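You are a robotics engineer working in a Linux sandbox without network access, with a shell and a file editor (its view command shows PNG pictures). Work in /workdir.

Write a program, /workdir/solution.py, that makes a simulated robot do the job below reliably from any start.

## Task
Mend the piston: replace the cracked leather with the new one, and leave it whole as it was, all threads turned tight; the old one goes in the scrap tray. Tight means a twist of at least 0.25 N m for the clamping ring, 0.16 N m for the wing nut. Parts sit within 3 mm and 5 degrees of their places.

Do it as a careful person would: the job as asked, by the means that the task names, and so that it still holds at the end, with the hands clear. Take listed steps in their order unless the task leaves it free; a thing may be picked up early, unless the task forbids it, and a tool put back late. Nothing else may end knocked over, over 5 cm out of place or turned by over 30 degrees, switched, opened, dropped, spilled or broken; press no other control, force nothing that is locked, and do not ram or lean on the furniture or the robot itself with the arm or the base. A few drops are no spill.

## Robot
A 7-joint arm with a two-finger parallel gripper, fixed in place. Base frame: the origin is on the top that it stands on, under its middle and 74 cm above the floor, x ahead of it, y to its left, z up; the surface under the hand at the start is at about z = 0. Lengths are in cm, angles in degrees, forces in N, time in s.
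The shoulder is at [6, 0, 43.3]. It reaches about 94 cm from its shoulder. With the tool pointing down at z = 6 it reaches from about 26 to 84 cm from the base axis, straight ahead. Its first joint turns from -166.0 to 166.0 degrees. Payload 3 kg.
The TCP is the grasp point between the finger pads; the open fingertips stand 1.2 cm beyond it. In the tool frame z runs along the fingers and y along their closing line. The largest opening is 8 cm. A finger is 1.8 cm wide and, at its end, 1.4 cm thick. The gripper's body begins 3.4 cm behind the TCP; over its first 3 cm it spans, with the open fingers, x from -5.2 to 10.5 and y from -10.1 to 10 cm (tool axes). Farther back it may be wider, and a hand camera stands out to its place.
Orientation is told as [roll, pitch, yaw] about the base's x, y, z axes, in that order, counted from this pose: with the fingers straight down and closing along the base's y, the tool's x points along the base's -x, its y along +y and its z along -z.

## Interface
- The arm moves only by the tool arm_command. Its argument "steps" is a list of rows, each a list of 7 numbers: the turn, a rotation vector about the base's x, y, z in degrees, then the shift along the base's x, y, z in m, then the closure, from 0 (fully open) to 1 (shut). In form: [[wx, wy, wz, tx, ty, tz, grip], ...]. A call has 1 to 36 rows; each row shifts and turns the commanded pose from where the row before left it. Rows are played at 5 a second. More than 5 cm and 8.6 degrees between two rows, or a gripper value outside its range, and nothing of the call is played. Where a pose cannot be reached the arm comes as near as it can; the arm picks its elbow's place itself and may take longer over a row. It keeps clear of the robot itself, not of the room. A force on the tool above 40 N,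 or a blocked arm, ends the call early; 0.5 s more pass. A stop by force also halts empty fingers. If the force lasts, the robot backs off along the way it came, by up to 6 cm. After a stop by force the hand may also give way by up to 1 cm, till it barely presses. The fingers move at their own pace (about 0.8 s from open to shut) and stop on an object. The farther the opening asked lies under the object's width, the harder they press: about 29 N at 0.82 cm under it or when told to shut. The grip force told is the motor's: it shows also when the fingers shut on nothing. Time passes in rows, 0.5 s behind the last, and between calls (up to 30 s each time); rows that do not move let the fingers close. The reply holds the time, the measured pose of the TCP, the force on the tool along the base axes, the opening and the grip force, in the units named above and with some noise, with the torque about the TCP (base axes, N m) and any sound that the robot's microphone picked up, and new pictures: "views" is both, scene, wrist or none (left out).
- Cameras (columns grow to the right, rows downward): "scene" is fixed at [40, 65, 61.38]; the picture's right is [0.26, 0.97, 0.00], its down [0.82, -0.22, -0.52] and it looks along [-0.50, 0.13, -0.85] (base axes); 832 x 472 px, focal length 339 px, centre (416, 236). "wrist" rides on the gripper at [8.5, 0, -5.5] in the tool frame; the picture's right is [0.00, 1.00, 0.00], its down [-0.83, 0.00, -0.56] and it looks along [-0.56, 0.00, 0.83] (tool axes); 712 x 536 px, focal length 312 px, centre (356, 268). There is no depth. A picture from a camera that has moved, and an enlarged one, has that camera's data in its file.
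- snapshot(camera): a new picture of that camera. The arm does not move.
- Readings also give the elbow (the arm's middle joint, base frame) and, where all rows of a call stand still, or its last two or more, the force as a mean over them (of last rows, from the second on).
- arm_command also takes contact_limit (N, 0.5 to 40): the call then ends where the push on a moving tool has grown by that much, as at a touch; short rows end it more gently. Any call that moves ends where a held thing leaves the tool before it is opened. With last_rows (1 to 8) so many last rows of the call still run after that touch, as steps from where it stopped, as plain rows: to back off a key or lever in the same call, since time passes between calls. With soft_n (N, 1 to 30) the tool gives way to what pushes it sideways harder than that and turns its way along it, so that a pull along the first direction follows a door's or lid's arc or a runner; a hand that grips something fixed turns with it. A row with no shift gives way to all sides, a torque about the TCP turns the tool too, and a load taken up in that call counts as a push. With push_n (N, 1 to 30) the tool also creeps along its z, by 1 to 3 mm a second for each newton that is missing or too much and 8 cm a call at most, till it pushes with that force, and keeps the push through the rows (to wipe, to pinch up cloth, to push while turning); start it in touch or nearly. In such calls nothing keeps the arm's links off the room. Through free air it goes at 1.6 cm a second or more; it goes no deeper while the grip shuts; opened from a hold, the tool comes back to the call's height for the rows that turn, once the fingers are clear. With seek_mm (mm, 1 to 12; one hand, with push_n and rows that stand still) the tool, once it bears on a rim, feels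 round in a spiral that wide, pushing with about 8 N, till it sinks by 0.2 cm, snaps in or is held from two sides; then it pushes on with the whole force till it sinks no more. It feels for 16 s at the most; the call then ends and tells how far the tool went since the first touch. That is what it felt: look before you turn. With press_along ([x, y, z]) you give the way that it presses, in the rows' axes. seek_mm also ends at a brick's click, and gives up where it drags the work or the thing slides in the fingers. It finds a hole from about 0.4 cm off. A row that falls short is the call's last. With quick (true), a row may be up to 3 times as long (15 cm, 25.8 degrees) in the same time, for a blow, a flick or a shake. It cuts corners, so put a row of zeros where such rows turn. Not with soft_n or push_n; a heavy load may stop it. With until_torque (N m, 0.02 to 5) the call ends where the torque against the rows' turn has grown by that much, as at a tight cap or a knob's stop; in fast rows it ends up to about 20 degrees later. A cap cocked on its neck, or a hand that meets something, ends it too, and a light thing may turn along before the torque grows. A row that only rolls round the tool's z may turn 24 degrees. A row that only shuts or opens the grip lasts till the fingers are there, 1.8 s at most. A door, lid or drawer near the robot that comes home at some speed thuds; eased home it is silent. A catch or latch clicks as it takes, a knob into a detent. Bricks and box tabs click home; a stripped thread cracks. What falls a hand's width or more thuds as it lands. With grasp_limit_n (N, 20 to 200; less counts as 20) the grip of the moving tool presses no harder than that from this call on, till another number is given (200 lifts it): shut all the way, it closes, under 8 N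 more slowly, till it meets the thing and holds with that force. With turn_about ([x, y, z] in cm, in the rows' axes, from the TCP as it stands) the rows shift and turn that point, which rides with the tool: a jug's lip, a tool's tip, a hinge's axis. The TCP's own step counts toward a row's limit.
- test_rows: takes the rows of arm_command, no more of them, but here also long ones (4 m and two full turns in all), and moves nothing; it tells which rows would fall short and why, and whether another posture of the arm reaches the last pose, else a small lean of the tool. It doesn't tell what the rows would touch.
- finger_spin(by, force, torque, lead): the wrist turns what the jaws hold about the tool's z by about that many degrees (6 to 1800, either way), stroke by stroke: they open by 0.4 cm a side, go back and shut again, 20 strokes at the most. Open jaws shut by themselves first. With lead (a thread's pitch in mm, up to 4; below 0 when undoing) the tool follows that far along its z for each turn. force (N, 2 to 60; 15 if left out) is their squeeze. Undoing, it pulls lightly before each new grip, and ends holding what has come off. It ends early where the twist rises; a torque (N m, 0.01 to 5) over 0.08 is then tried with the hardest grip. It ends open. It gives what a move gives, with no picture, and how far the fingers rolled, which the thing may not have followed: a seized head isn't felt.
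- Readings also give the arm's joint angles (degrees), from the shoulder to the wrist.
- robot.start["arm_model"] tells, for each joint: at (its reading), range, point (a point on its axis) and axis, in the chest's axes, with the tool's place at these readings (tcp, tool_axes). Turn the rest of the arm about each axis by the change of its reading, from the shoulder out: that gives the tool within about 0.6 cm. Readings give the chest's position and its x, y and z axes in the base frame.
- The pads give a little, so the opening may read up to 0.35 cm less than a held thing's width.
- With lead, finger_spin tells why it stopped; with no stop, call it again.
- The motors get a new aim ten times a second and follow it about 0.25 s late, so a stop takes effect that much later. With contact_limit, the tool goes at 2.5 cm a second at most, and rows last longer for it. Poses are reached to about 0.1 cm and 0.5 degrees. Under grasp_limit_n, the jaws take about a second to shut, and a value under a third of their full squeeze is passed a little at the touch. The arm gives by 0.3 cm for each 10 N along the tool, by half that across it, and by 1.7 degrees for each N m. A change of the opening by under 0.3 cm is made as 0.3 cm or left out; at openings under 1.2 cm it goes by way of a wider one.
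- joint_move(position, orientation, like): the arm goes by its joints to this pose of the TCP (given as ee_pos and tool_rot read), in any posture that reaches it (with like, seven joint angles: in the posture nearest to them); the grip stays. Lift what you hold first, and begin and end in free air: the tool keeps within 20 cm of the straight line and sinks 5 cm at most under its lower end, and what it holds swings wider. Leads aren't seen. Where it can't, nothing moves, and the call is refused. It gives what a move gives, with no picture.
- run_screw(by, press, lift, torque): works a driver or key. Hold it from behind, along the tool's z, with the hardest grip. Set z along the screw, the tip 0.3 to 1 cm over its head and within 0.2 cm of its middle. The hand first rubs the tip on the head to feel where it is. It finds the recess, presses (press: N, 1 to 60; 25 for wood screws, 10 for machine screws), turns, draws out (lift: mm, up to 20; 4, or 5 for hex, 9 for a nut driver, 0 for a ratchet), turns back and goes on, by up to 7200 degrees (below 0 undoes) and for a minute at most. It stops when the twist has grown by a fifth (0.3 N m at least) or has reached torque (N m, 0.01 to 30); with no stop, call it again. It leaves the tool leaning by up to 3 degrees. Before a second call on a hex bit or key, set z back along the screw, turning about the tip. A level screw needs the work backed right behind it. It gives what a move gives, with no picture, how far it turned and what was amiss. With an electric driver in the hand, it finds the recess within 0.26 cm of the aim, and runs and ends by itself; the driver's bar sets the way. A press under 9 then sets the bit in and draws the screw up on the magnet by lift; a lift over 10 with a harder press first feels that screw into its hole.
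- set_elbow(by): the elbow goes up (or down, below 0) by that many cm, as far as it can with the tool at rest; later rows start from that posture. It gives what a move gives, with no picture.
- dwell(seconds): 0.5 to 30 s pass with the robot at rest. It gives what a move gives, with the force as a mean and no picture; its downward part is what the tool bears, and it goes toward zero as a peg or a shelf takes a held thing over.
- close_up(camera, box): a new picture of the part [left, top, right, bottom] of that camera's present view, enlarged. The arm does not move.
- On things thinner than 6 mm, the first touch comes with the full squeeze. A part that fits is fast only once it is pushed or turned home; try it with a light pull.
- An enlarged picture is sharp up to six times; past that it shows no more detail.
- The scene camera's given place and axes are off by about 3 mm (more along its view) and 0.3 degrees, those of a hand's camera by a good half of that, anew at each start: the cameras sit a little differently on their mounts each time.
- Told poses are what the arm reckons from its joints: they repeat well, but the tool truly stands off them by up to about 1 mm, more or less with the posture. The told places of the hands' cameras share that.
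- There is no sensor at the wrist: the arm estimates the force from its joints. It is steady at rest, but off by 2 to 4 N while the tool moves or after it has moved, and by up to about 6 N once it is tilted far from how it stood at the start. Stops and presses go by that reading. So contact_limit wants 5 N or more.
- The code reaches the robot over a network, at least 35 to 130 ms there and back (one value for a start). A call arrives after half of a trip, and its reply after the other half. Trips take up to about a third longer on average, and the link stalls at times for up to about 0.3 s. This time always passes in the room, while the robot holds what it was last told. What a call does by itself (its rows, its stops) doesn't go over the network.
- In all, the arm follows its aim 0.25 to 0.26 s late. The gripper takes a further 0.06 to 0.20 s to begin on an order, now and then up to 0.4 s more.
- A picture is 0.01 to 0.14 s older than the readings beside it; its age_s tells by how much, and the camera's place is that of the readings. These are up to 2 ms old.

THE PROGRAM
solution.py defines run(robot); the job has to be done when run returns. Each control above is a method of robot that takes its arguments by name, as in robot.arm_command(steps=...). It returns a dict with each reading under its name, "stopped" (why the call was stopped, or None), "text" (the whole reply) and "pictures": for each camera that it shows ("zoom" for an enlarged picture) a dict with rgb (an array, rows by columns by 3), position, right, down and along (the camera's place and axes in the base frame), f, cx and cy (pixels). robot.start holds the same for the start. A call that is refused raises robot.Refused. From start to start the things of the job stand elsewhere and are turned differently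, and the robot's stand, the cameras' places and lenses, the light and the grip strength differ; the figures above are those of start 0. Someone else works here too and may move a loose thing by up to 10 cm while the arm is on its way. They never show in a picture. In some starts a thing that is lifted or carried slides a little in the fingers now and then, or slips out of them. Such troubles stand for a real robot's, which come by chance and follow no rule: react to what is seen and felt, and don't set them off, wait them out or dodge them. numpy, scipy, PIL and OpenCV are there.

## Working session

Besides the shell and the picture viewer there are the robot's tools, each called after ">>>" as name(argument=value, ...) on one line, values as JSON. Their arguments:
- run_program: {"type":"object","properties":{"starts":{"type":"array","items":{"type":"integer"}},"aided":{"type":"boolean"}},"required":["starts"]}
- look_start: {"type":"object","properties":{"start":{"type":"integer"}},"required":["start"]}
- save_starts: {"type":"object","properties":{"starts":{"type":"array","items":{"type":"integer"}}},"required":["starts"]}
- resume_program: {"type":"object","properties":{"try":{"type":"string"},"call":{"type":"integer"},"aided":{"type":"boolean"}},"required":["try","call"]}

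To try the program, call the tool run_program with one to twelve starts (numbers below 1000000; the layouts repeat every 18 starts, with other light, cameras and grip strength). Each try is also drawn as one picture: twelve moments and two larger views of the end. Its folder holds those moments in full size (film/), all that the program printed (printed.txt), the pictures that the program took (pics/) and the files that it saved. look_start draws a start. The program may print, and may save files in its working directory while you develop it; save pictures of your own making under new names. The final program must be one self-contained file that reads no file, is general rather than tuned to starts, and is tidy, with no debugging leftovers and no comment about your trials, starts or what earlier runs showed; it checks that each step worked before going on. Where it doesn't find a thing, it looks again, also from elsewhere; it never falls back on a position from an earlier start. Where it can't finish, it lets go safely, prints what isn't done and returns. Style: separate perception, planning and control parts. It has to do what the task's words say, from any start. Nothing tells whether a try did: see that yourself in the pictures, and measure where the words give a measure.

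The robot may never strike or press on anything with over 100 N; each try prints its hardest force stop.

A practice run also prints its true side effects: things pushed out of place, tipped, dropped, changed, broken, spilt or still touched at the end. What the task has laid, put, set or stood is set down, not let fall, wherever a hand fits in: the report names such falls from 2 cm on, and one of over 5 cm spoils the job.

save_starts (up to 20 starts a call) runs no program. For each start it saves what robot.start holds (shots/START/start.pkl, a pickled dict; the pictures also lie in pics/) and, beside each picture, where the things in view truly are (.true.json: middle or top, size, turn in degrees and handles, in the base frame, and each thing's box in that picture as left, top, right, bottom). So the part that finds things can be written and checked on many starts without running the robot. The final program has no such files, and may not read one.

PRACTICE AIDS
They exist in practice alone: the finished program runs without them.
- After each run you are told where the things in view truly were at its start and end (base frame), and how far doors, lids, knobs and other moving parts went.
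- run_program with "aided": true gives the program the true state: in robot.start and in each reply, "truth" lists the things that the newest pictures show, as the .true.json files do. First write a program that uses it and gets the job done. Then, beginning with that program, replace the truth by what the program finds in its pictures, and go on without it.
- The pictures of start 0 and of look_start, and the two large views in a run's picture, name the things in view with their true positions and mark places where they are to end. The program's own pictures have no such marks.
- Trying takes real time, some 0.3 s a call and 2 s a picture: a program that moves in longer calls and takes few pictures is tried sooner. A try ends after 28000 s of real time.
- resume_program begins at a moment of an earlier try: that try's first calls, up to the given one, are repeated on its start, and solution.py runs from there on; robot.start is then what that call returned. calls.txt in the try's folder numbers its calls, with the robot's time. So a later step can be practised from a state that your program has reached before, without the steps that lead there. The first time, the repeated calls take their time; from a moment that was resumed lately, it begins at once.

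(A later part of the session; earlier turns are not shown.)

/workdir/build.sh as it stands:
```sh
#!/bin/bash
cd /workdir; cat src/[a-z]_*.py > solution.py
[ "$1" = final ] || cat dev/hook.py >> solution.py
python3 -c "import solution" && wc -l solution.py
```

View /workdir/runs/045_start1022/film.png

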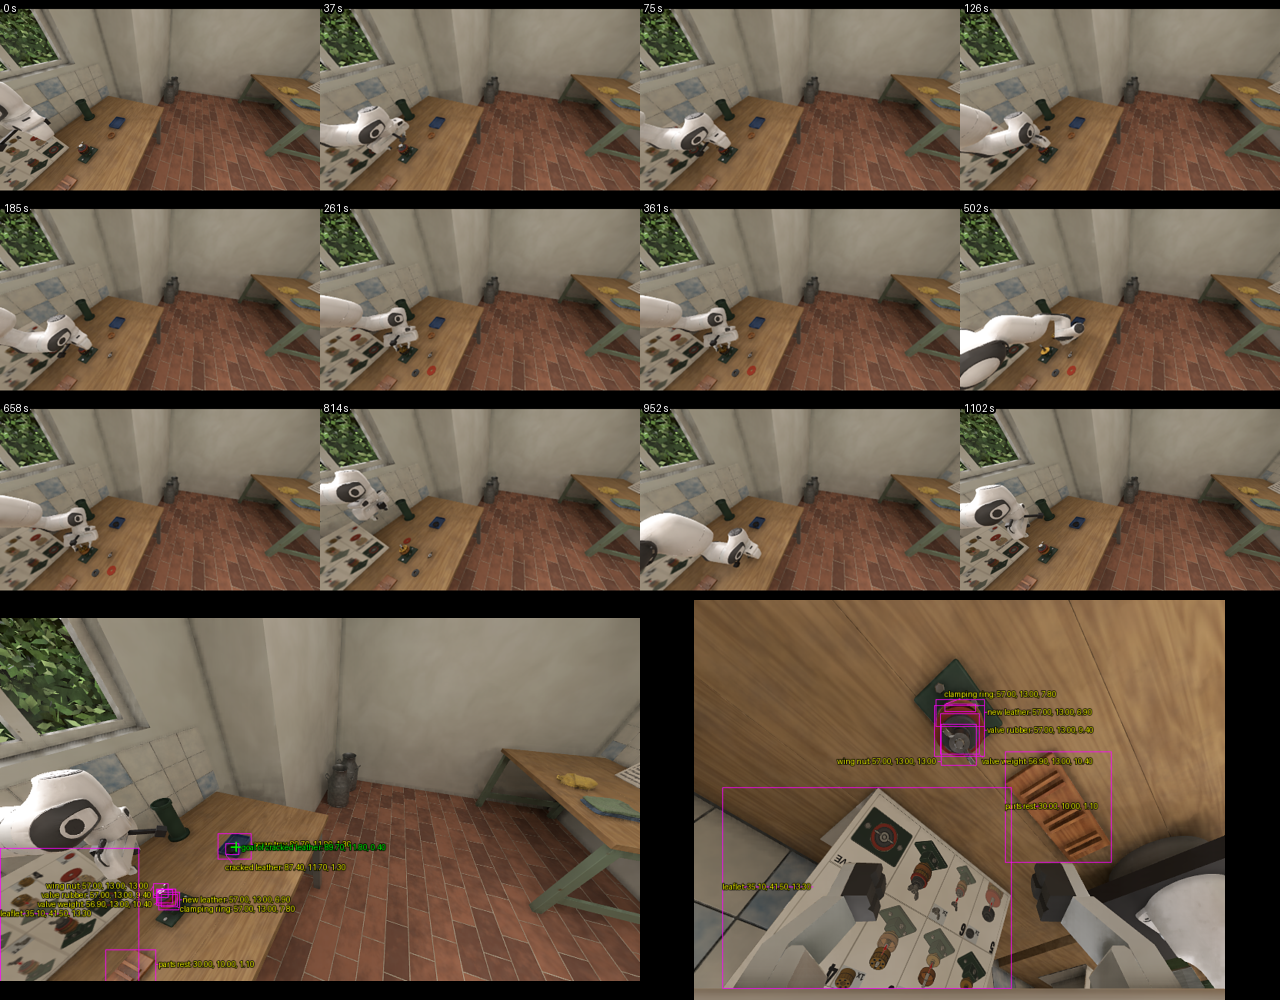

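```bash
cd /workdir && for s in 1020 1022 1026 1027 1031 1021; do echo == $s; ls runs/045_start$s/pics | grep -c png; ls runs/045_start$s/pics | grep png | tr '\n' ' '; echo; done; cat dev/hook.py; cat dev/ctx.sh
```

```text
== 1020
45
000_scene.png 000_wrist.png 004_wrist.png 008_wrist.png 011_wrist.png 015_wrist.png 019_zoom.png 023_zoom.png 028_zoom.png 032_zoom.png 035_zoom.png 040_zoom.png 117_zoom.png 126_zoom.png 139_zoom.png 148_zoom.png 163_zoom.png 166_zoom.png 172_wrist.png 175_wrist.png 178_wrist.png 181_wrist.png 185_zoom.png 188_zoom.png 193_zoom.png 292_zoom.png 301_zoom.png 314_wrist.png 324_wrist.png 325_zoom.png 330_zoom.png 339_zoom.png 348_zoom.png 352_zoom.png 362_zoom.png 473_zoom.png 477_zoom.png 487_zoom.png 494_zoom.png 498_zoom.png 508_zoom.png 515_zoom.png 519_zoom.png 528_zoom.png 621_zoom.png 
== 1022
49
000_scene.png 000_wrist.png 005_wrist.png 009_wrist.png 012_wrist.png 016_wrist.png 020_zoom.png 024_zoom.png 029_zoom.png 033_zoom.png 036_zoom.png 041_zoom.png 118_zoom.png 127_zoom.png 140_zoom.png 149_zoom.png 161_zoom.png 170_zoom.png 269_zoom.png 277_zoom.png 290_wrist.png 301_wrist.png 302_zoom.png 306_zoom.png 316_zoom.png 325_zoom.png 329_zoom.png 338_zoom.png 442_zoom.png 446_zoom.png 457_zoom.png 460_zoom.png 465_wrist.png 468_wrist.png 471_wrist.png 474_wrist.png 477_zoom.png 482_zoom.png 503_zoom.png 506_zoom.png 510_zoom.png 519_zoom.png 527_zoom.png 531_zoom.png 540_zoom.png 547_zoom.png 552_zoom.png 562_zoom.png 650_zoom.png 
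== 1026
49
000_scene.png 000_wrist.png 004_wrist.png 008_wrist.png 012_wrist.png 016_wrist.png 019_wrist.png 023_wrist.png 027_zoom.png 031_zoom.png 036_zoom.png 040_zoom.png 043_zoom.png 048_zoom.png 124_zoom.png 133_zoom.png 146_zoom.png 155_zoom.png 167_zoom.png 176_zoom.png 271_zoom.png 280_zoom.png 293_wrist.png 304_wrist.png 305_zoom.png 309_zoom.png 319_zoom.png 328_zoom.png 332_zoom.png 341_zoom.png 442_zoom.png 446_zoom.png 456_zoom.png 460_zoom.png 465_wrist.png 468_wrist.png 471_wrist.png 474_wrist.png 477_zoom.png 480_zoom.png 489_zoom.png 498_zoom.png 505_zoom.png 510_zoom.png 520_zoom.png 527_zoom.png 531_zoom.png 541_zoom.png 630_zoom.png 
== 1027
43
000_scene.png 000_wrist.png 005_wrist.png 009_wrist.png 012_wrist.png 016_wrist.png 020_zoom.png 024_zoom.png 029_zoom.png 033_zoom.png 036_zoom.png 041_zoom.png 121_zoom.png 130_zoom.png 143_zoom.png 152_zoom.png 164_zoom.png 173_zoom.png 271_zoom.png 280_zoom.png 293_wrist.png 304_wrist.png 305_zoom.png 309_zoom.png 319_zoom.png 327_zoom.png 333_zoom.png 342_zoom.png 467_zoom.png 472_zoom.png 481_zoom.png 488_zoom.png 493_zoom.png 506_zoom.png 509_zoom.png 513_zoom.png 517_wrist.png 521_zoom.png 531_zoom.png 538_zoom.png 543_zoom.png 553_zoom.png 643_zoom.png 
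== 1031
41
000_scene.png 000_wrist.png 004_wrist.png 008_wrist.png 011_wrist.png 015_wrist.png 019_zoom.png 024_zoom.png 029_zoom.png 033_zoom.png 036_zoom.png 041_zoom.png 118_zoom.png 127_zoom.png 140_zoom.png 149_zoom.png 162_zoom.png 171_zoom.png 269_zoom.png 277_zoom.png 290_wrist.png 301_wrist.png 302_zoom.png 307_zoom.png 316_zoom.png 325_zoom.png 329_zoom.png 339_zoom.png 445_zoom.png 449_zoom.png 459_zoom.png 466_zoom.png 470_zoom.png 483_zoom.png 486_zoom.png 490_zoom.png 500_zoom.png 507_zoom.png 511_zoom.png 520_zoom.png 611_zoom.png 
== 1021
38
000_scene.png 000_wrist.png 005_wrist.png 009_wrist.png 012_wrist.png 016_wrist.png 020_zoom.png 024_zoom.png 029_zoom.png 033_zoom.png 036_zoom.png 041_zoom.png 120_zoom.png 129_zoom.png 142_zoom.png 151_zoom.png 164_zoom.png 173_zoom.png 273_zoom.png 282_zoom.png 295_wrist.png 305_wrist.png 306_zoom.png 311_zoom.png 320_zoom.png 329_zoom.png 333_zoom.png 343_zoom.png 443_zoom.png 448_zoom.png 458_zoom.png 465_zoom.png 470_zoom.png 480_zoom.png 487_zoom.png 492_zoom.png 501_zoom.png 596_zoom.png 


# ---- development hook
import pickle as _pk, time as _time, traceback as _tb
_log=open('log.txt','w'); _T={}; _S=dict(n=0,call=0,job=None,shot=None)
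def _p(*a): print(*a,file=_log); _log.flush()
def _r(x,n=2): return np.round(np.array(x,float),n).tolist()
def _tr(name):
    t=_T.get(name)
    return '' if not t or 'centre' not in t else f"{t['centre']} yaw {t.get('yaw')} tilt {t.get('tilt')}"
class _Proxy:
    def __init__(s,r): s.r=r; s.start=r.start; s.Refused=r.Refused; s._truth(r.start)
    def _truth(s,rep):
        job=_S['job']
        for t in rep.get('truth',[]):
            o=_T.get(t['name']); c=lambda t:np.array(t.get('centre',t.get('top')),float)
            busy=job and job.arm.closure==1 and np.linalg.norm(c(t)-job.arm.tool.position)<25 and t['name']==_S.get('part')
            if o and not busy and np.linalg.norm(c(o)-c(t))>0.6: _p('  !!MOVED',t['name'],c(o),'->',c(t),'tilt',t.get('tilt'))
            _T[t['name']]=t
    def __getattr__(s,name):
        def f(**kw):
            rep=getattr(s.r,name)(**kw); _S['call']+=1; s._truth(rep)
            if name=='joint_move': _p('  ELBOW',rep['text'][-300:].replace('\n',' | '))
            if 'ee_pos' in rep and name!='snapshot':
                import sys
                fr=sys._getframe(1); st=[]
                while fr and len(st)<4:
                    if fr.f_code.co_name not in ('_play','g','move','_work_fingers','attempt','run','_run'): st.append(fr.f_code.co_name)
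                    fr=fr.f_back
                x=''; t=_T.get(_S.get('part'))
                if t and 'centre' in t and kw.get('steps') and kw['steps'][0][6]==1:
                    R=Rotation.from_euler('xyz',rep['tool_rot'],degrees=True).as_matrix()@FINGERS_DOWN
                    x=f"held {_r(R.T@(np.array(t['centre'])-rep['ee_pos']))} z{t['centre'][2]} y{t['yaw']} t{t['tilt']}"
                snd=[l for l in rep['text'].split('\n') if 'sound' in l or 'heard' in l]
                _p(_S['call'],'<'.join(st[:3]),'t',rep['t'],rep['ee_pos'],rep['tool_rot'],'F',rep['contact_force'],'Mz',rep['moment'][2],'w',rep['gripper_width'],'J',[round(a) for a in rep['joint angles']],x,'!!SHORT' if any(k.startswith('out of') for k in rep) else '',(rep['stopped'] or '')[8:70],*snd)
            else: _S['shot']=rep['pictures'].get('zoom') or rep['pictures'].get('wrist')
            return rep
        return f
_pinit=Picture.__init__
def _init(s,shot,tool,opening,mount,wood=None):
    _pinit(s,shot,tool,opening,mount,wood); s._src=(shot,opening,wood); s._truth=dict(_T); s._call=_S['call']
Picture.__init__=_init
def _wrap(name):
    fn=globals()[name]
    def g(picture,*a):
        t0=_time.process_time(); out=fn(picture,*a); pose,q=out[:2]; more=[]
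        if isinstance(picture,list): picture,*more=picture[::-1]
        nm='scrap tray' if name=='locate_tray' else next((p.name for p in (NUT,WEIGHT,RUBBER,RING,OLD_LEATHER,NEW_LEATHER) if hasattr(a[0],'faces') and p.shape.bodies==a[0].bodies and p.shape.faces[0][1]==a[0].faces[0][1]),'piston')
        t=picture._truth.get(nm); e=''
        if t and 'centre' in t and nm!='scrap tray':
            e=f"err {_r(pose.outward(UP*t['size'][2]/2)-t['centre'])} true tilt {t['tilt']} yaw {t['yaw']}"
        _p(f'  SEE {name} {nm} q {q:.2f} at {_r(pose.position)} yaw {pose.yaw:.0f} lean {pose.lean:.1f} {e} pic {picture._call} {_time.process_time()-t0:.1f}s')
        shot=dict(picture._src[0]); shot['rgb']=cv2.imencode('.png',shot['rgb'])[1]
        job=_S['job']
        _pk.dump(dict(tag=name,name=nm,pic=shot,tool=(picture.tool.position,picture.tool.axes),opening=picture._src[1],wood=picture._src[2],mount=picture.mount,truth=picture._truth,
                      found=(pose.position,pose.axes,q),lying={p.name:(x.position,x.axes) for p,x in job.lying.items()},
                      more=[dict(pic=dict(m._src[0],rgb=cv2.imencode('.png',m._src[0]['rgb'])[1]),tool=(m.tool.position,m.tool.axes),opening=m._src[1]) for m in more],piston=None if job.piston is None else job.piston.position,args=[(x.position,x.axes) if isinstance(x,Pose) else x for x in a if not isinstance(x,Shape)]),
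                 open(f"cap_{picture._call:03d}_{name}_{nm.split()[-1] if 'leather' not in nm else nm.split()[0]}.pkl",'wb'))
        return out
    globals()[name]=g
for _n in [n for n in list(globals()) if n.startswith('locate')]: _wrap(_n)
_jinit=Job.__init__
def _ji(s,robot): _jinit(s,robot); _S['job']=s
Job.__init__=_ji
_att=Job.attempt
def _attempt(s,step,arguments):
    def g(*a):
        _S['part']=a[0].name if a else None; _p('STEP',step.__name__,_S['part'])
        return step(*a)
    _att(s,g,arguments)
    if step.__name__=='look_over': _pk.dump(dict(bare=s.planner.survey._to_not_bare,corner=s.planner.survey.corner),open('survey.pkl','wb'))
    if not arguments and s.piston: _p('  piston',_r(s.piston.position),round(s.piston.yaw,1),'mount',_r(s.eye.mount),'lean',s.lean_heading)
Job.attempt=_attempt
_sinit=Setback.__init__
def _si(s,*a):
    _sinit(s,*a); _p('  !!SETBACK',*a,_tr(_S.get('part'))); print('setback',_S['call'],*a)
Setback.__init__=_si
_run=run
def run(robot):
    try: _run(_Proxy(robot))
    except Exception: _p(_tb.format_exc()); print(_tb.format_exc()[-900:])
#!/bin/bash
# ctx.sh run pattern before after
grep -E -m${5:-1} -B$3 -A$4 "$2" runs/$1/log.txt | sed -E 's/the force on the tool/F/; s/ t [0-9.]+ / /; s/, /,/g; s/J \[[^]]*\] //; s/move_freely/mf/; s/; the comm.*//; s/changed by as.*/chg/' | cut -c1-215
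```

```bash
cd /workdir && cp -r src data/src_045 && cp solution.py data/solution_045.py && ./build.sh
```

```text
1835 solution.py
```

>>> run_program(starts=[1020,1022,1026,1027,1031], aided=true)

```text
start 1020: the program ran to its end; ended at 1012 s after 583 calls; force stops 0; side effects: none; picture: runs/046_start1020/film.png
truly, at the start (base frame, cm): new leather middle [68.4, 8.8, 0.9], turned -3.0 degrees; valve rubber middle [57.0, 13.0, 9.4], turned 0.0 degrees; valve weight middle [57.0, 13.0, 10.4], turned 0.0 degrees; clamping ring middle [57.0, 13.0, 7.8], turned 0.0 degrees; wing nut middle [57.0, 13.0, 13.0], turned 0.0 degrees; cracked leather middle [57.0, 13.0, 6.9], turned 0.0 degrees; pist scrap top [89.9, 12.9, 0.4], turned 16.0 degrees; leaflet middle [27.5, 37.7, 13.3], turned 17.0 degrees; parts rest middle [30.0, 10.0, 1.1], turned 0.0 degrees
truly, at the end (base frame, cm): new leather middle [57.0, 13.0, 6.9], turned 31.0 degrees; valve rubber middle [57.0, 13.0, 9.4], turned 0.0 degrees; valve weight middle [57.0, 13.0, 10.4], turned 0.0 degrees; clamping ring middle [57.0, 13.0, 7.8], turned 65.0 degrees; wing nut middle [57.0, 13.0, 13.0], turned 0.0 degrees; cracked leather middle [87.7, 12.2, 1.3], turned 163.0 degrees; pist scrap top [89.9, 12.9, 0.4], turned 16.0 degrees; parts rest middle [30.0, 10.0, 1.1], turned 0.0 degrees; leaflet middle [27.5, 37.7, 13.3], turned 17.0 degrees; scrap tray middle [89.9, 12.9, 1.3], turned 16.0 degrees
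The clamping ring is tight: it bears a twist of 0.78 N m.
setback 427 the part slipped from the fingers
Trying again because the part slipped from the fingers.
The wing nut is tight: it bears a twist of 0.91 N m.
The piston has its new leather, and the cracked one is in the scrap tray.

start 1022: the program ran to its end; ended at 981 s after 530 calls; force stops 0; side effects: none; picture: runs/046_start1022/film.png
truly, at the start (base frame, cm): new leather middle [75.6, 7.3, 0.9], turned -167.0 degrees; valve rubber middle [57.0, 13.0, 9.4], turned 0.0 degrees; valve weight middle [57.0, 13.0, 10.4], turned 0.0 degrees; clamping ring middle [57.0, 13.0, 7.8], turned 0.0 degrees; wing nut middle [57.0, 13.0, 13.0], turned 0.0 degrees; cracked leather middle [57.0, 13.0, 6.9], turned 0.0 degrees; pist scrap top [89.7, 11.8, 0.4], turned -176.0 degrees; parts rest middle [30.0, 10.0, 1.1], turned 0.0 degrees; leaflet middle [35.1, 41.5, 13.3], turned 1.0 degrees
truly, at the end (base frame, cm): new leather middle [57.0, 13.0, 6.9], turned -73.0 degrees; valve rubber middle [57.0, 13.0, 9.4], turned 0.0 degrees; valve weight middle [57.0, 13.0, 10.4], turned 0.0 degrees; clamping ring middle [57.0, 13.0, 7.8], turned 69.0 degrees; wing nut middle [57.0, 13.0, 13.0], turned 0.0 degrees; cracked leather middle [87.5, 11.6, 1.3], turned 174.0 degrees; pist scrap top [89.8, 11.8, 0.4], turned -176.0 degrees; parts rest middle [30.0, 10.0, 1.1], turned 0.0 degrees; leaflet middle [35.1, 41.5, 13.3], turned 1.0 degrees; scrap tray middle [89.8, 11.8, 1.3], turned -176.0 degrees
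The clamping ring is tight: it bears a twist of 0.77 N m.
The wing nut is tight: it bears a twist of 0.58 N m.
The piston has its new leather, and the cracked one is in the scrap tray.

start 1026: the program ran to its end; ended at 1000 s after 537 calls; force stops 0; side effects: none; picture: runs/046_start1026/film.png
truly, at the start (base frame, cm): new leather middle [28.3, 59.8, 0.9], turned -61.0 degrees; valve rubber middle [20.5, 46.0, 9.4], turned 45.0 degrees; valve weight middle [20.5, 46.0, 10.4], turned 45.0 degrees; clamping ring middle [20.5, 46.0, 7.8], turned 45.0 degrees; wing nut middle [20.5, 46.0, 13.0], turned 45.0 degrees; cracked leather middle [20.5, 46.0, 6.9], turned 45.0 degrees; pist scrap top [41.9, 75.2, 0.4], turned 83.0 degrees
truly, at the end (base frame, cm): new leather middle [20.5, 46.0, 6.9], turned -41.0 degrees; valve rubber middle [20.4, 46.0, 9.4], turned 45.0 degrees; valve weight middle [20.5, 45.9, 10.4], turned 45.0 degrees; clamping ring middle [20.5, 46.0, 7.8], turned 127.0 degrees; wing nut middle [20.5, 46.0, 13.0], turned 45.0 degrees; cracked leather middle [41.8, 74.3, 1.3], turned -144.0 degrees; pist scrap top [42.0, 75.3, 0.4], turned 84.0 degrees; leaflet middle [-11.2, 55.1, 13.3], turned 36.0 degrees; parts rest middle [3.5, 24.7, 1.1], turned 45.0 degrees
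The clamping ring is tight: it bears a twist of 0.71 N m.
The wing nut is tight: it bears a twist of 0.62 N m.
The piston has its new leather, and the cracked one is in the scrap tray.

start 1027: the program ran to its end; ended at 1019 s after 540 calls; force stops 0; side effects: none; picture: runs/046_start1027/film.png
truly, at the start (base frame, cm): new leather middle [70.6, 5.1, 0.9], turned -84.0 degrees; valve rubber middle [57.0, 13.0, 9.4], turned 0.0 degrees; valve weight middle [57.0, 13.0, 10.4], turned 0.0 degrees; clamping ring middle [57.0, 13.0, 7.8], turned 0.0 degrees; wing nut middle [57.0, 13.0, 13.0], turned 0.0 degrees; cracked leather middle [57.0, 13.0, 6.9], turned 0.0 degrees; pist scrap top [82.3, 13.6, 0.4], turned 104.0 degrees; parts rest middle [30.0, 10.0, 1.1], turned 0.0 degrees
truly, at the end (base frame, cm): new leather middle [57.0, 13.0, 6.9], turned 33.0 degrees; valve rubber middle [57.1, 13.0, 9.4], turned 1.0 degrees; valve weight middle [57.0, 13.0, 10.4], turned 1.0 degrees; clamping ring middle [57.0, 13.0, 7.8], turned 69.0 degrees; wing nut middle [57.0, 13.0, 13.0], turned 0.0 degrees; cracked leather middle [82.5, 13.6, 1.3], turned 120.0 degrees; pist scrap top [82.3, 13.6, 0.4], turned 104.0 degrees; scrap tray middle [82.3, 13.6, 1.3], turned 104.0 degrees; parts rest middle [30.0, 10.0, 1.1], turned 0.0 degrees
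The clamping ring is tight: it bears a twist of 0.65 N m.
The wing nut is tight: it bears a twist of 0.61 N m.
The piston has its new leather, and the cracked one is in the scrap tray.

start 1031: the program ran to its end; ended at 956 s after 533 calls; force stops 0; side effects: none; picture: runs/046_start1031/film.png
truly, at the start (base frame, cm): new leather middle [66.3, 19.7, 0.9], turned -71.0 degrees; valve rubber middle [52.0, 23.0, 9.4], turned 0.0 degrees; valve weight middle [52.0, 23.0, 10.4], turned 0.0 degrees; clamping ring middle [52.0, 23.0, 7.8], turned 0.0 degrees; wing nut middle [52.0, 23.0, 13.0], turned 0.0 degrees; cracked leather middle [52.0, 23.0, 6.9], turned 0.0 degrees; pist scrap top [86.0, 20.5, 0.4], turned 1.0 degrees
truly, at the end (base frame, cm): new leather middle [52.0, 23.0, 6.9], turned -121.0 degrees; valve rubber middle [51.9, 23.0, 9.4], turned 0.0 degrees; valve weight middle [52.0, 23.0, 10.4], turned -7.0 degrees; clamping ring middle [52.0, 23.0, 7.8], turned 83.0 degrees; wing nut middle [52.0, 23.0, 13.0], turned 0.0 degrees; cracked leather middle [84.8, 20.4, 1.3], turned 144.0 degrees; pist scrap top [86.0, 20.5, 0.4], turned 1.0 degrees; leaflet middle [37.6, 45.7, 13.3], turned -8.0 degrees; parts rest middle [25.0, 20.0, 1.1], turned 0.0 degrees
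The clamping ring is tight: it bears a twist of 0.66 N m.
The wing nut is tight: it bears a twist of 0.69 N m.
The piston has its new leather, and the cracked one is in the scrap tray.
```

```bash
cd /workdir && dev/ctx.sh 046_start1020 SETBACK 12 14; echo; for s in 1022 1026; do echo == $s; awk '/STEP fit valve rubber/,/STEP fit valve weight/' runs/046_start$s/log.txt | grep held | sed -E 's/ t [0-9.]+ .* w / w /; s/J \[[^]]*\] //' | cut -c1-150; done; grep -c '!!' runs/046*/log.txt
```

```text
  SEE locate_on_rod valve rubber q 0.74 at [57.05,13.09,9.13] yaw 0 lean 0.0 err [0.15,0.09,-0.02] true tilt 0 yaw 0.0 pic 417 0.0s
STEP fit valve weight
418 open<pick_up<fit [57.06,13.09,17.58] [0.2,0.0,0.0] F [-0.2,1.0,-0.1] Mz -0.17 w 5.92   
419 mf<travel<pick_up [49.55,-1.86,17.61] [0.0,-0.2,0.8] F [0.7,1.9,0.1] Mz -0.04 w 5.92   
420 mf<travel<pick_up [49.52,-1.84,5.32] [0.0,-0.1,1.2] F [0.4,0.2,1.0] Mz 0.01 w 5.92   
  SEE locate valve weight q 0.74 at [49.52,-1.87,0.0] yaw 0 lean 0.0 err [0.12,0.13,-0.05] true tilt 0 yaw 1.0 pic 421 0.0s
422 mf<pick_up<fit [49.48,-1.86,4.39] [0.0,-0.1,1.2] F [1.2,1.3,1.9] Mz 0.0 w 5.92   
423 lower<reach_down<pick_up [49.59,-1.84,1.87] [0.0,-0.1,1.2] F [-1.1,1.2,3.0] Mz -0.14 w 5.92   
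424 lower<reach_down<pick_up [49.54,-1.86,1.39] [0.0,-0.1,1.2] F [1.1,-0.2,1.3] Mz -0.17 w 5.92   
425 grip<close_on<pick_up [49.54,-1.86,1.39] [0.0,0.2,0.8] F [0.0,0.2,3.1] Mz -0.18 w 3.96 held [0.14,-0.04,0.59] z0.8 y1.0 t0  
426 rise<pick_up<fit [49.57,-1.88,4.94] [0.0,0.2,0.8] F [-0.5,-0.9,-1.5] Mz -0.21 w 3.96 held [0.07,-0.02,0.64] z4.3 y1.0 t0  
427 mf<travel<slide_on [49.55,-1.91,19.45] [0.0,0.1,0.8] F [-0.6,-0.2,-1.3] Mz -0.2 w 2.41 held [0.02,0.01,18.65] z0.8 y1.0 t0  in row 6: the held thing left the tool
  !!SETBACK the part slipped from the fingers [49.5,-1.9,0.8] yaw 1.0 tilt 0
428 open<free_hand<_attempt [49.58,-1.92,19.42] [0.0,0.2,0.8] F [-1.1,-0.9,0.0] Mz -0.19 w 3.41   
STEP fit valve weight
429 mf<travel<height_on_rod [56.99,13.15,19.43] [-0.3,0.0,0.2] F [-0.5,-1.2,1.0] Mz -0.15 w 3.41   
430 mf<travel<height_on_rod [57.08,13.07,17.59] [0.3,0.0,0.2] F [-0.6,0.5,0.2] Mz -0.18 w 3.41   
  SEE locate_on_rod valve weight q 0.17 at [57.05,13.09,10.7] yaw 0 lean 0.0 err [7.55,14.99,10.65] true tilt 0 yaw 1.0 pic 431 0.0s
432 mf<travel<height_on_rod [57.05,13.04,17.56] [-0.1,0.1,100.4] F [-0.1,-0.3,0.8] Mz -0.05 w 3.41   
433 mf<travel<height_on_rod [57.06,13.11,17.55] [-0.1,0.2,100.5] F [-1.0,-0.9,0.6] Mz -0.01 w 3.41   
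  SEE locate_on_rod valve weight q 0.10 at [57.05,13.09,9.96] yaw 0 lean 0.0 err [7.55,14.99,9.91] true tilt 0 yaw 1.0 pic 434 0.0s
435 open<search<recover [57.07,13.11,17.57] [-0.1,0.2,100.5] F [-0.2,-0.3,0.1] Mz -0.02 w 8.0   
436 mf<travel<view [57.0,13.13,38.06] [0.2,0.0,100.1] F [-0.4,0.1,-1.0] Mz -0.13 w 8.0   
437 mf<travel<view [58.91,13.58,38.04] [-0.2,19.9,14.5] F [-0.1,0.4,1.0] Mz -0.06 w 8.0   
438 mf<travel<view [59.04,13.55,38.05] [-0.1,19.9,14.6] F [-0.3,1.1,1.1] Mz -0.02 w 8.0   
440 mf<travel<view [60.32,32.57,38.04] [-0.1,20.0,30.4] F [-0.1,-0.2,1.5] Mz -0.15 w 8.0   
441 mf<travel<view [60.31,32.55,38.02] [0.3,19.7,31.1] F [-0.9,0.1,1.8] Mz -0.1 w 8.0   

== 1022
395 grip<close_on<pick_up w 5.22 held [0.09, 0.01, 1.01] z0.3 y-9.0 t0  
396 rise<pick_up<fit w 5.22 held [0.12, -0.03, 1.0] z3.8 y-9.0 t0  
397 move_freely<travel<slide_on w 5.22 held [0.14, 0.02, 1.06] z18.2 y-9.0 t0  
398 move_freely<travel<slide_on w 5.22 held [0.05, 0.03, 1.01] z18.3 y0.0 t0  
399 move_freely<travel<slide_on w 5.22 held [0.1, -0.0, 1.0] z14.9 y0.0 t0  
  SEE locate_held valve rubber q 0.86 at [57.05, 13.02, 14.65] yaw -0 lean 0.2 err [0.05, 0.02, -0.0] true tilt 0 yaw 0.0 pic 400 0.3s
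401 move_freely<slide_on<fit w 5.22 held [0.11, 0.03, 0.97] z14.5 y0.0 t0  
402 lower<slide_on<fit w 5.22 held [0.08, -0.0, 1.07] z9.9 y0.0 t0  
403 lower<slide_on<fit w 5.22 held [0.17, -0.0, 1.02] z9.5 y0.0 t0  in row 11: the force on the tool changed by as much as was ask
== 1026
404 grip<close_on<pick_up w 5.2 held [-0.0, 0.03, 1.02] z0.3 y48.0 t0  
405 rise<pick_up<fit w 5.2 held [-0.03, -0.03, 1.04] z3.8 y48.0 t0  
406 move_freely<travel<slide_on w 5.2 held [0.04, -0.02, 0.98] z18.3 y48.0 t0  
407 move_freely<travel<slide_on w 5.2 held [-0.03, 0.0, 1.07] z18.2 y46.0 t0  
408 move_freely<travel<slide_on w 5.2 held [0.03, -0.06, 1.08] z14.8 y45.0 t0  
  SEE locate_held valve rubber q 0.88 at [20.47, 46.12, 14.54] yaw 45 lean 0.4 err [-0.03, 0.12, -0.01] true tilt 0 yaw 45.0 pic 409 0.2s
410 move_freely<slide_on<fit w 5.2 held [0.03, -0.01, 1.03] z14.5 y46.0 t0  
411 lower<slide_on<fit w 5.2 held [-0.01, 0.06, 1.07] z9.9 y45.0 t0  
412 lower<slide_on<fit w 5.2 held [0.02, 0.05, 0.98] z9.5 y45.0 t0  in row 11: the force on the tool changed by as much as was ask
runs/046_start1020/log.txt:1
runs/046_start1022/log.txt:2
runs/046_start1026/log.txt:1
runs/046_start1027/log.txt:1
runs/046_start1031/log.txt:1
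```

```bash
cd /workdir && grep '!!' runs/046*/log.txt | cut -c1-220; ./build.sh final; md5sum solution.py data/solution_045.py
```

```text
runs/046_start1020/log.txt:  !!SETBACK the part slipped from the fingers [49.5, -1.9, 0.8] yaw 1.0 tilt 0
runs/046_start1022/log.txt:  !!MOVED clamping ring [57.1 12.9 19.4] -> [43.6 -9.5 19.4] tilt 0
runs/046_start1022/log.txt:  !!MOVED clamping ring [43.6 -9.4 19.5] -> [57.1 13.  19.5] tilt 0
runs/046_start1026/log.txt:  !!MOVED cracked leather [20.5 46.  18.9] -> [35.1 70.5 19. ] tilt 10
runs/046_start1027/log.txt:  !!MOVED cracked leather [82.8 13.5  1.9] -> [82.5 13.6  1.3] tilt 0
runs/046_start1031/log.txt:  !!MOVED cracked leather [52.  22.9 22.9] -> [78.4 25.3 22.8] tilt 10
1754 solution.py
ffa3296b4f7331250aa328f108244fd5  solution.py
ffa3296b4f7331250aa328f108244fd5  data/solution_045.py
```

>>> run_program(starts=[1032,1033,1034,1035,1036,1037,1038,1039,1040,1041,1042,1043])

```text
start 1032: the program ran to its end; ended at 981 s after 539 calls; force stops 0; side effects: none; picture: runs/047_start1032/film.png
truly, at the start (base frame, cm): new leather middle [57.4, 8.9, 0.9], turned 98.0 degrees; valve rubber middle [37.0, 23.0, 9.4], turned 0.0 degrees; valve weight middle [37.0, 23.0, 10.4], turned 0.0 degrees; clamping ring middle [37.0, 23.0, 7.8], turned 0.0 degrees; wing nut middle [37.0, 23.0, 13.0], turned 0.0 degrees; cracked leather middle [37.0, 23.0, 6.9], turned 0.0 degrees; pist scrap top [60.8, 24.2, 0.4], turned -33.0 degrees; scrap tray middle [60.8, 24.2, 1.3], turned -33.0 degrees; pump barrel middle [67.0, 56.0, 11.0], turned 0.0 degrees
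truly, at the end (base frame, cm): new leather middle [37.0, 23.0, 6.9], turned -165.0 degrees; valve rubber middle [37.0, 23.0, 9.4], turned 0.0 degrees; valve weight middle [37.0, 23.0, 10.4], turned 0.0 degrees; clamping ring middle [37.0, 23.0, 7.8], turned 152.0 degrees; wing nut middle [37.0, 23.0, 13.0], turned -1.0 degrees; cracked leather middle [60.7, 23.8, 1.3], turned 3.0 degrees; pist scrap top [60.8, 24.2, 0.4], turned -33.0 degrees; scrap tray middle [60.8, 24.2, 1.3], turned -33.0 degrees; parts rest middle [10.0, 20.0, 1.1], turned 0.0 degrees
The clamping ring is tight: it bears a twist of 0.68 N m.
The wing nut is tight: it bears a twist of 0.61 N m.
The piston has its new leather, and the cracked one is in the scrap tray.

start 1033: the program ran to its end; ended at 992 s after 547 calls; force stops 0; side effects: none; picture: runs/047_start1033/film.png
truly, at the start (base frame, cm): new leather middle [61.9, 1.2, 0.9], turned -107.0 degrees; valve rubber middle [52.0, 13.0, 9.4], turned 0.0 degrees; valve weight middle [52.0, 13.0, 10.4], turned 0.0 degrees; clamping ring middle [52.0, 13.0, 7.8], turned 0.0 degrees; wing nut middle [52.0, 13.0, 13.0], turned 0.0 degrees; cracked leather middle [52.0, 13.0, 6.9], turned 0.0 degrees; pist scrap top [81.5, 22.2, 0.4], turned -18.0 degrees
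truly, at the end (base frame, cm): new leather middle [52.1, 13.0, 6.9], turned -89.0 degrees; valve rubber middle [52.0, 13.0, 9.4], turned 1.0 degrees; valve weight middle [52.0, 12.9, 10.4], turned 1.0 degrees; clamping ring middle [52.0, 13.0, 7.8], turned 71.0 degrees; wing nut middle [52.0, 13.0, 13.0], turned 0.0 degrees; cracked leather middle [81.5, 22.2, 1.3], turned -85.0 degrees; pist scrap top [81.5, 22.3, 0.4], turned -18.0 degrees; leaflet middle [32.8, 34.0, 13.3], turned -5.0 degrees; parts rest middle [25.0, 10.0, 1.1], turned 0.0 degrees; scrap tray middle [81.5, 22.3, 1.3], turned -18.0 degrees
The clamping ring is tight: it bears a twist of 0.83 N m.
The wing nut is tight: it bears a twist of 1.43 N m.
The piston has its new leather, and the cracked one is in the scrap tray.

start 1034: the program ran to its end; ended at 1029 s after 575 calls; force stops 0; side effects: none; picture: runs/047_start1034/film.png
truly, at the start (base frame, cm): new leather middle [62.9, 10.2, 0.9], turned 63.0 degrees; valve rubber middle [52.0, 8.0, 9.4], turned 0.0 degrees; valve weight middle [52.0, 8.0, 10.4], turned 0.0 degrees; clamping ring middle [52.0, 8.0, 7.8], turned 0.0 degrees; wing nut middle [52.0, 8.0, 13.0], turned 0.0 degrees; cracked leather middle [52.0, 8.0, 6.9], turned 0.0 degrees; pist scrap top [84.8, 13.7, 0.4], turned -48.0 degrees
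truly, at the end (base frame, cm): new leather middle [52.1, 8.0, 6.9], turned 55.0 degrees; valve rubber middle [52.0, 8.0, 9.4], turned 0.0 degrees; valve weight middle [52.0, 8.0, 10.4], turned 35.0 degrees; clamping ring middle [52.0, 8.0, 7.8], turned 84.0 degrees; wing nut middle [52.0, 8.0, 13.0], turned 0.0 degrees; cracked leather middle [84.7, 13.6, 1.3], turned -174.0 degrees; pist scrap top [84.8, 13.7, 0.4], turned -48.0 degrees; parts rest middle [25.0, 5.0, 1.1], turned 0.0 degrees; leaflet middle [19.1, 28.7, 13.3], turned -6.0 degrees; scrap tray middle [84.8, 13.7, 1.3], turned -48.0 degrees
The clamping ring is tight: it bears a twist of 0.83 N m.
Trying again because the fingers did not get hold of the valve weight.
The wing nut is tight: it bears a twist of 0.80 N m.
The piston has its new leather, and the cracked one is in the scrap tray.

start 1035: the program ran to its end; ended at 979 s after 541 calls; force stops 0; side effects: none; picture: runs/047_start1035/film.png
truly, at the start (base frame, cm): new leather middle [44.7, 41.0, 0.9], turned -83.0 degrees; valve rubber middle [37.0, 23.0, 9.4], turned 0.0 degrees; valve weight middle [37.0, 23.0, 10.4], turned 0.0 degrees; clamping ring middle [37.0, 23.0, 7.8], turned 0.0 degrees; wing nut middle [37.0, 23.0, 13.0], turned 0.0 degrees; cracked leather middle [37.0, 23.0, 6.9], turned 0.0 degrees; pist scrap top [53.7, 22.0, 0.4], turned -156.0 degrees; scrap tray middle [53.7, 22.0, 1.3], turned -156.0 degrees
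truly, at the end (base frame, cm): new leather middle [37.0, 23.0, 6.9], turned -71.0 degrees; valve rubber middle [37.0, 23.0, 9.4], turned 0.0 degrees; valve weight middle [37.1, 23.0, 10.4], turned 1.0 degrees; clamping ring middle [37.0, 23.0, 7.8], turned 85.0 degrees; wing nut middle [37.0, 23.0, 13.0], turned 0.0 degrees; cracked leather middle [53.4, 22.2, 1.3], turned -25.0 degrees; pist scrap top [53.7, 22.0, 0.4], turned -156.0 degrees; scrap tray middle [53.7, 22.0, 1.3], turned -156.0 degrees; parts rest middle [10.0, 20.0, 1.1], turned 0.0 degrees; leaflet middle [4.0, 42.0, 13.3], turned 10.0 degrees
The clamping ring is tight: it bears a twist of 0.63 N m.
The wing nut is tight: it bears a twist of 0.99 N m.
The piston has its new leather, and the cracked one is in the scrap tray.

start 1036: the program ran to its end; ended at 1128 s after 611 calls; force stops 0; side effects: none; picture: runs/047_start1036/film.png
truly, at the start (base frame, cm): new leather middle [53.4, 29.1, 0.9], turned -144.0 degrees; valve rubber middle [42.0, 23.0, 9.4], turned 0.0 degrees; valve weight middle [42.0, 23.0, 10.4], turned 0.0 degrees; clamping ring middle [42.0, 23.0, 7.8], turned 0.0 degrees; wing nut middle [42.0, 23.0, 13.0], turned 0.0 degrees; cracked leather middle [42.0, 23.0, 6.9], turned 0.0 degrees; pist scrap top [69.4, 26.8, 0.4], turned 126.0 degrees; parts rest middle [15.0, 20.0, 1.1], turned 0.0 degrees
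truly, at the end (base frame, cm): new leather middle [42.1, 23.0, 6.9], turned -178.0 degrees; valve rubber middle [42.0, 23.0, 9.4], turned 6.0 degrees; valve weight middle [42.0, 23.0, 10.4], turned -1.0 degrees; clamping ring middle [42.0, 23.0, 7.8], turned 67.0 degrees; wing nut middle [42.0, 23.0, 13.0], turned 0.0 degrees; cracked leather middle [69.2, 26.6, 1.3], turned 76.0 degrees; pist scrap top [69.4, 26.8, 0.4], turned 126.0 degrees; leaflet middle [23.1, 48.4, 13.3], turned 10.0 degrees; parts rest middle [15.0, 20.0, 1.1], turned 0.0 degrees; scrap tray middle [69.4, 26.8, 1.3], turned 126.0 degrees
Trying again because the clamping ring sits badly in the fingers.
Trying again because the part slipped from the fingers.
The clamping ring is tight: it bears a twist of 0.70 N m.
Trying again because the part slipped from the fingers.
The wing nut is tight: it bears a twist of 0.75 N m.
The piston has its new leather, and the cracked one is in the scrap tray.

start 1037: the program ran to its end; ended at 974 s after 545 calls; force stops 0; side effects: none; picture: runs/047_start1037/film.png
truly, at the start (base frame, cm): new leather middle [69.0, 15.1, 0.9], turned -44.0 degrees; valve rubber middle [47.0, 18.0, 9.4], turned 0.0 degrees; valve weight middle [47.0, 18.0, 10.4], turned 0.0 degrees; clamping ring middle [47.0, 18.0, 7.8], turned 0.0 degrees; wing nut middle [47.0, 18.0, 13.0], turned 0.0 degrees; cracked leather middle [47.0, 18.0, 6.9], turned 0.0 degrees; pist scrap top [75.0, 29.9, 0.4], turned 36.0 degrees; leaflet middle [9.4, 38.3, 13.3], turned 14.0 degrees
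truly, at the end (base frame, cm): new leather middle [47.0, 18.0, 6.9], turned 31.0 degrees; valve rubber middle [47.0, 17.9, 9.4], turned 0.0 degrees; valve weight middle [47.1, 18.0, 10.4], turned 1.0 degrees; clamping ring middle [47.0, 18.0, 7.8], turned 75.0 degrees; wing nut middle [47.0, 18.0, 13.0], turned 0.0 degrees; cracked leather middle [75.2, 30.1, 1.3], turned 129.0 degrees; pist scrap top [75.1, 29.9, 0.4], turned 36.0 degrees; parts rest middle [20.0, 15.0, 1.1], turned 0.0 degrees; scrap tray middle [75.1, 29.9, 1.3], turned 36.0 degrees
The clamping ring is tight: it bears a twist of 0.68 N m.
The wing nut is tight: it bears a twist of 0.75 N m.
The piston has its new leather, and the cracked one is in the scrap tray.

start 1038: the program ran to its end; ended at 1157 s after 622 calls; force stops 0; side effects: none; picture: runs/047_start1038/film.png
truly, at the start (base frame, cm): new leather middle [68.4, 8.8, 0.9], turned -3.0 degrees; valve rubber middle [57.0, 13.0, 9.4], turned 0.0 degrees; valve weight middle [57.0, 13.0, 10.4], turned 0.0 degrees; clamping ring middle [57.0, 13.0, 7.8], turned 0.0 degrees; wing nut middle [57.0, 13.0, 13.0], turned 0.0 degrees; cracked leather middle [57.0, 13.0, 6.9], turned 0.0 degrees; pist scrap top [89.9, 12.9, 0.4], turned 16.0 degrees; leaflet middle [27.5, 37.7, 13.3], turned 17.0 degrees; parts rest middle [30.0, 10.0, 1.1], turned 0.0 degrees
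truly, at the end (base frame, cm): new leather middle [57.0, 13.0, 6.9], turned 27.0 degrees; valve rubber middle [57.1, 12.9, 9.4], turned -2.0 degrees; valve weight middle [57.0, 12.9, 10.4], turned 0.0 degrees; clamping ring middle [57.0, 13.0, 7.8], turned 92.0 degrees; wing nut middle [57.0, 13.0, 13.0], turned -1.0 degrees; cracked leather middle [87.4, 12.2, 1.3], turned 164.0 degrees; pist scrap top [89.9, 12.9, 0.4], turned 16.0 degrees; parts rest middle [30.0, 10.0, 1.1], turned 0.0 degrees; leaflet middle [27.5, 37.7, 13.3], turned 17.0 degrees; scrap tray middle [89.9, 12.9, 1.3], turned 16.0 degrees
Trying again because the part slipped from the fingers.
Trying again because the clamping ring has not taken its thread.
The clamping ring is tight: it bears a twist of 0.81 N m.
The wing nut is tight: it bears a twist of 0.59 N m.
The piston has its new leather, and the cracked one is in the scrap tray.

start 1039: the program ran to its end; ended at 960 s after 536 calls; force stops 0; side effects: none; picture: runs/047_start1039/film.png
truly, at the start (base frame, cm): new leather middle [63.1, 26.7, 0.9], turned -83.0 degrees; valve rubber middle [47.0, 18.0, 9.4], turned 0.0 degrees; valve weight middle [47.0, 18.0, 10.4], turned 0.0 degrees; clamping ring middle [47.0, 18.0, 7.8], turned 0.0 degrees; wing nut middle [47.0, 18.0, 13.0], turned 0.0 degrees; cracked leather middle [47.0, 18.0, 6.9], turned 0.0 degrees; pist scrap top [82.2, 26.1, 0.4], turned -34.0 degrees
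truly, at the end (base frame, cm): new leather middle [47.0, 18.0, 6.9], turned -45.0 degrees; valve rubber middle [46.9, 18.0, 9.4], turned 15.0 degrees; valve weight middle [47.0, 18.0, 10.4], turned 0.0 degrees; clamping ring middle [47.0, 18.0, 7.8], turned 79.0 degrees; wing nut middle [47.0, 18.0, 13.0], turned 0.0 degrees; cracked leather middle [82.3, 26.0, 1.3], turned -174.0 degrees; pist scrap top [82.3, 26.1, 0.4], turned -34.0 degrees; leaflet middle [20.2, 38.4, 13.3], turned 12.0 degrees; parts rest middle [20.0, 15.0, 1.1], turned 0.0 degrees
The clamping ring is tight: it bears a twist of 0.66 N m.
The wing nut is tight: it bears a twist of 0.83 N m.
The piston has its new leather, and the cracked one is in the scrap tray.

start 1040: the program ran to its end; ended at 1134 s after 612 calls; force stops 0; side effects: none; picture: runs/047_start1040/film.png
truly, at the start (base frame, cm): new leather middle [75.6, 7.3, 0.9], turned -167.0 degrees; valve rubber middle [57.0, 13.0, 9.4], turned 0.0 degrees; valve weight middle [57.0, 13.0, 10.4], turned 0.0 degrees; clamping ring middle [57.0, 13.0, 7.8], turned 0.0 degrees; wing nut middle [57.0, 13.0, 13.0], turned 0.0 degrees; cracked leather middle [57.0, 13.0, 6.9], turned 0.0 degrees; pist scrap top [89.7, 11.8, 0.4], turned -176.0 degrees
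truly, at the end (base frame, cm): new leather middle [57.0, 13.0, 6.9], turned -74.0 degrees; valve rubber middle [57.0, 13.0, 9.4], turned 65.0 degrees; valve weight middle [57.0, 12.9, 10.4], turned 0.0 degrees; clamping ring middle [57.0, 13.0, 7.8], turned 70.0 degrees; wing nut middle [57.0, 13.0, 13.0], turned 0.0 degrees; cracked leather middle [87.2, 11.8, 1.3], turned 173.0 degrees; pist scrap top [89.8, 11.8, 0.4], turned -176.0 degrees; parts rest middle [30.0, 10.0, 1.1], turned 0.0 degrees; leaflet middle [35.1, 41.5, 13.3], turned 1.0 degrees; scrap tray middle [89.8, 11.8, 1.3], turned -176.0 degrees
Trying again because the part slipped from the fingers.
Trying again because the fingers did not get hold of the valve rubber.
The clamping ring is tight: it bears a twist of 0.75 N m.
The wing nut is tight: it bears a twist of 0.77 N m.
The piston has its new leather, and the cracked one is in the scrap tray.

start 1041: the program ran to its end; ended at 955 s after 533 calls; force stops 0; side effects: none; picture: runs/047_start1041/film.png
truly, at the start (base frame, cm): new leather middle [75.0, 23.6, 0.9], turned 84.0 degrees; valve rubber middle [57.0, 28.0, 9.4], turned 0.0 degrees; valve weight middle [57.0, 28.0, 10.4], turned 0.0 degrees; clamping ring middle [57.0, 28.0, 7.8], turned 0.0 degrees; wing nut middle [57.0, 28.0, 13.0], turned 0.0 degrees; cracked leather middle [57.0, 28.0, 6.9], turned 0.0 degrees; pist scrap top [89.7, 16.9, 0.4], turned -5.0 degrees
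truly, at the end (base frame, cm): new leather middle [57.1, 27.9, 6.9], turned 179.0 degrees; valve rubber middle [57.0, 27.9, 9.4], turned 0.0 degrees; valve weight middle [57.1, 27.9, 10.4], turned 0.0 degrees; clamping ring middle [57.0, 28.0, 7.8], turned 84.0 degrees; wing nut middle [57.0, 28.0, 13.0], turned -1.0 degrees; cracked leather middle [87.6, 17.2, 1.3], turned -174.0 degrees; pist scrap top [89.7, 17.0, 0.4], turned -5.0 degrees; leaflet middle [39.3, 52.5, 13.3], turned 16.0 degrees; parts rest middle [30.0, 25.0, 1.1], turned 0.0 degrees
The clamping ring is tight: it bears a twist of 0.77 N m.
The wing nut is tight: it bears a twist of 0.78 N m.
The piston has its new leather, and the cracked one is in the scrap tray.

start 1042: the program ran to its end; ended at 972 s after 527 calls; force stops 0; side effects: none; picture: runs/047_start1042/film.png
truly, at the start (base frame, cm): new leather middle [74.4, 14.8, 0.9], turned -42.0 degrees; valve rubber middle [52.0, 18.0, 9.4], turned 0.0 degrees; valve weight middle [52.0, 18.0, 10.4], turned 0.0 degrees; clamping ring middle [52.0, 18.0, 7.8], turned 0.0 degrees; wing nut middle [52.0, 18.0, 13.0], turned 0.0 degrees; cracked leather middle [52.0, 18.0, 6.9], turned 0.0 degrees; pist scrap top [88.2, 8.0, 0.4], turned 21.0 degrees
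truly, at the end (base frame, cm): new leather middle [52.0, 18.0, 6.9], turned -135.0 degrees; valve rubber middle [51.9, 18.0, 9.4], turned 0.0 degrees; valve weight middle [52.1, 18.0, 10.4], turned 0.0 degrees; clamping ring middle [52.0, 18.0, 7.8], turned 56.0 degrees; wing nut middle [52.0, 18.0, 13.0], turned -1.0 degrees; cracked leather middle [87.2, 7.4, 1.3], turned 162.0 degrees; pist scrap top [88.3, 8.0, 0.4], turned 21.0 degrees; parts rest middle [25.0, 15.0, 1.1], turned 0.0 degrees; leaflet middle [30.5, 45.9, 13.3], turned -11.0 degrees
The clamping ring is tight: it bears a twist of 0.62 N m.
The wing nut is tight: it bears a twist of 0.74 N m.
The piston has its new leather, and the cracked one is in the scrap tray.

start 1043: the program ran to its end; ended at 980 s after 543 calls; force stops 0; side effects: none; picture: runs/047_start1043/film.png
truly, at the start (base frame, cm): new leather middle [55.4, 14.0, 0.9], turned 34.0 degrees; valve rubber middle [47.0, 18.0, 9.4], turned 0.0 degrees; valve weight middle [47.0, 18.0, 10.4], turned 0.0 degrees; clamping ring middle [47.0, 18.0, 7.8], turned 0.0 degrees; wing nut middle [47.0, 18.0, 13.0], turned 0.0 degrees; cracked leather middle [47.0, 18.0, 6.9], turned 0.0 degrees; pist scrap top [69.4, 25.5, 0.4], turned 17.0 degrees; leaflet middle [20.7, 42.9, 13.3], turned 20.0 degrees; parts rest middle [20.0, 15.0, 1.1], turned 0.0 degrees
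truly, at the end (base frame, cm): new leather middle [47.1, 18.0, 6.9], turned 72.0 degrees; valve rubber middle [47.0, 18.0, 9.4], turned -1.0 degrees; valve weight middle [47.0, 18.0, 10.4], turned -1.0 degrees; clamping ring middle [47.0, 18.0, 7.8], turned 84.0 degrees; wing nut middle [47.0, 18.0, 13.0], turned 178.0 degrees; cracked leather middle [69.4, 25.8, 1.3], turned -55.0 degrees; pist scrap top [69.4, 25.5, 0.4], turned 17.0 degrees; scrap tray middle [69.4, 25.5, 1.3], turned 17.0 degrees; parts rest middle [20.0, 15.0, 1.1], turned 0.0 degrees; leaflet middle [20.7, 42.9, 13.3], turned 20.0 degrees
The clamping ring is tight: it bears a twist of 0.87 N m.
The wing nut is tight: it bears a twist of 0.70 N m.
The piston has its new leather, and the cracked one is in the scrap tray.
```

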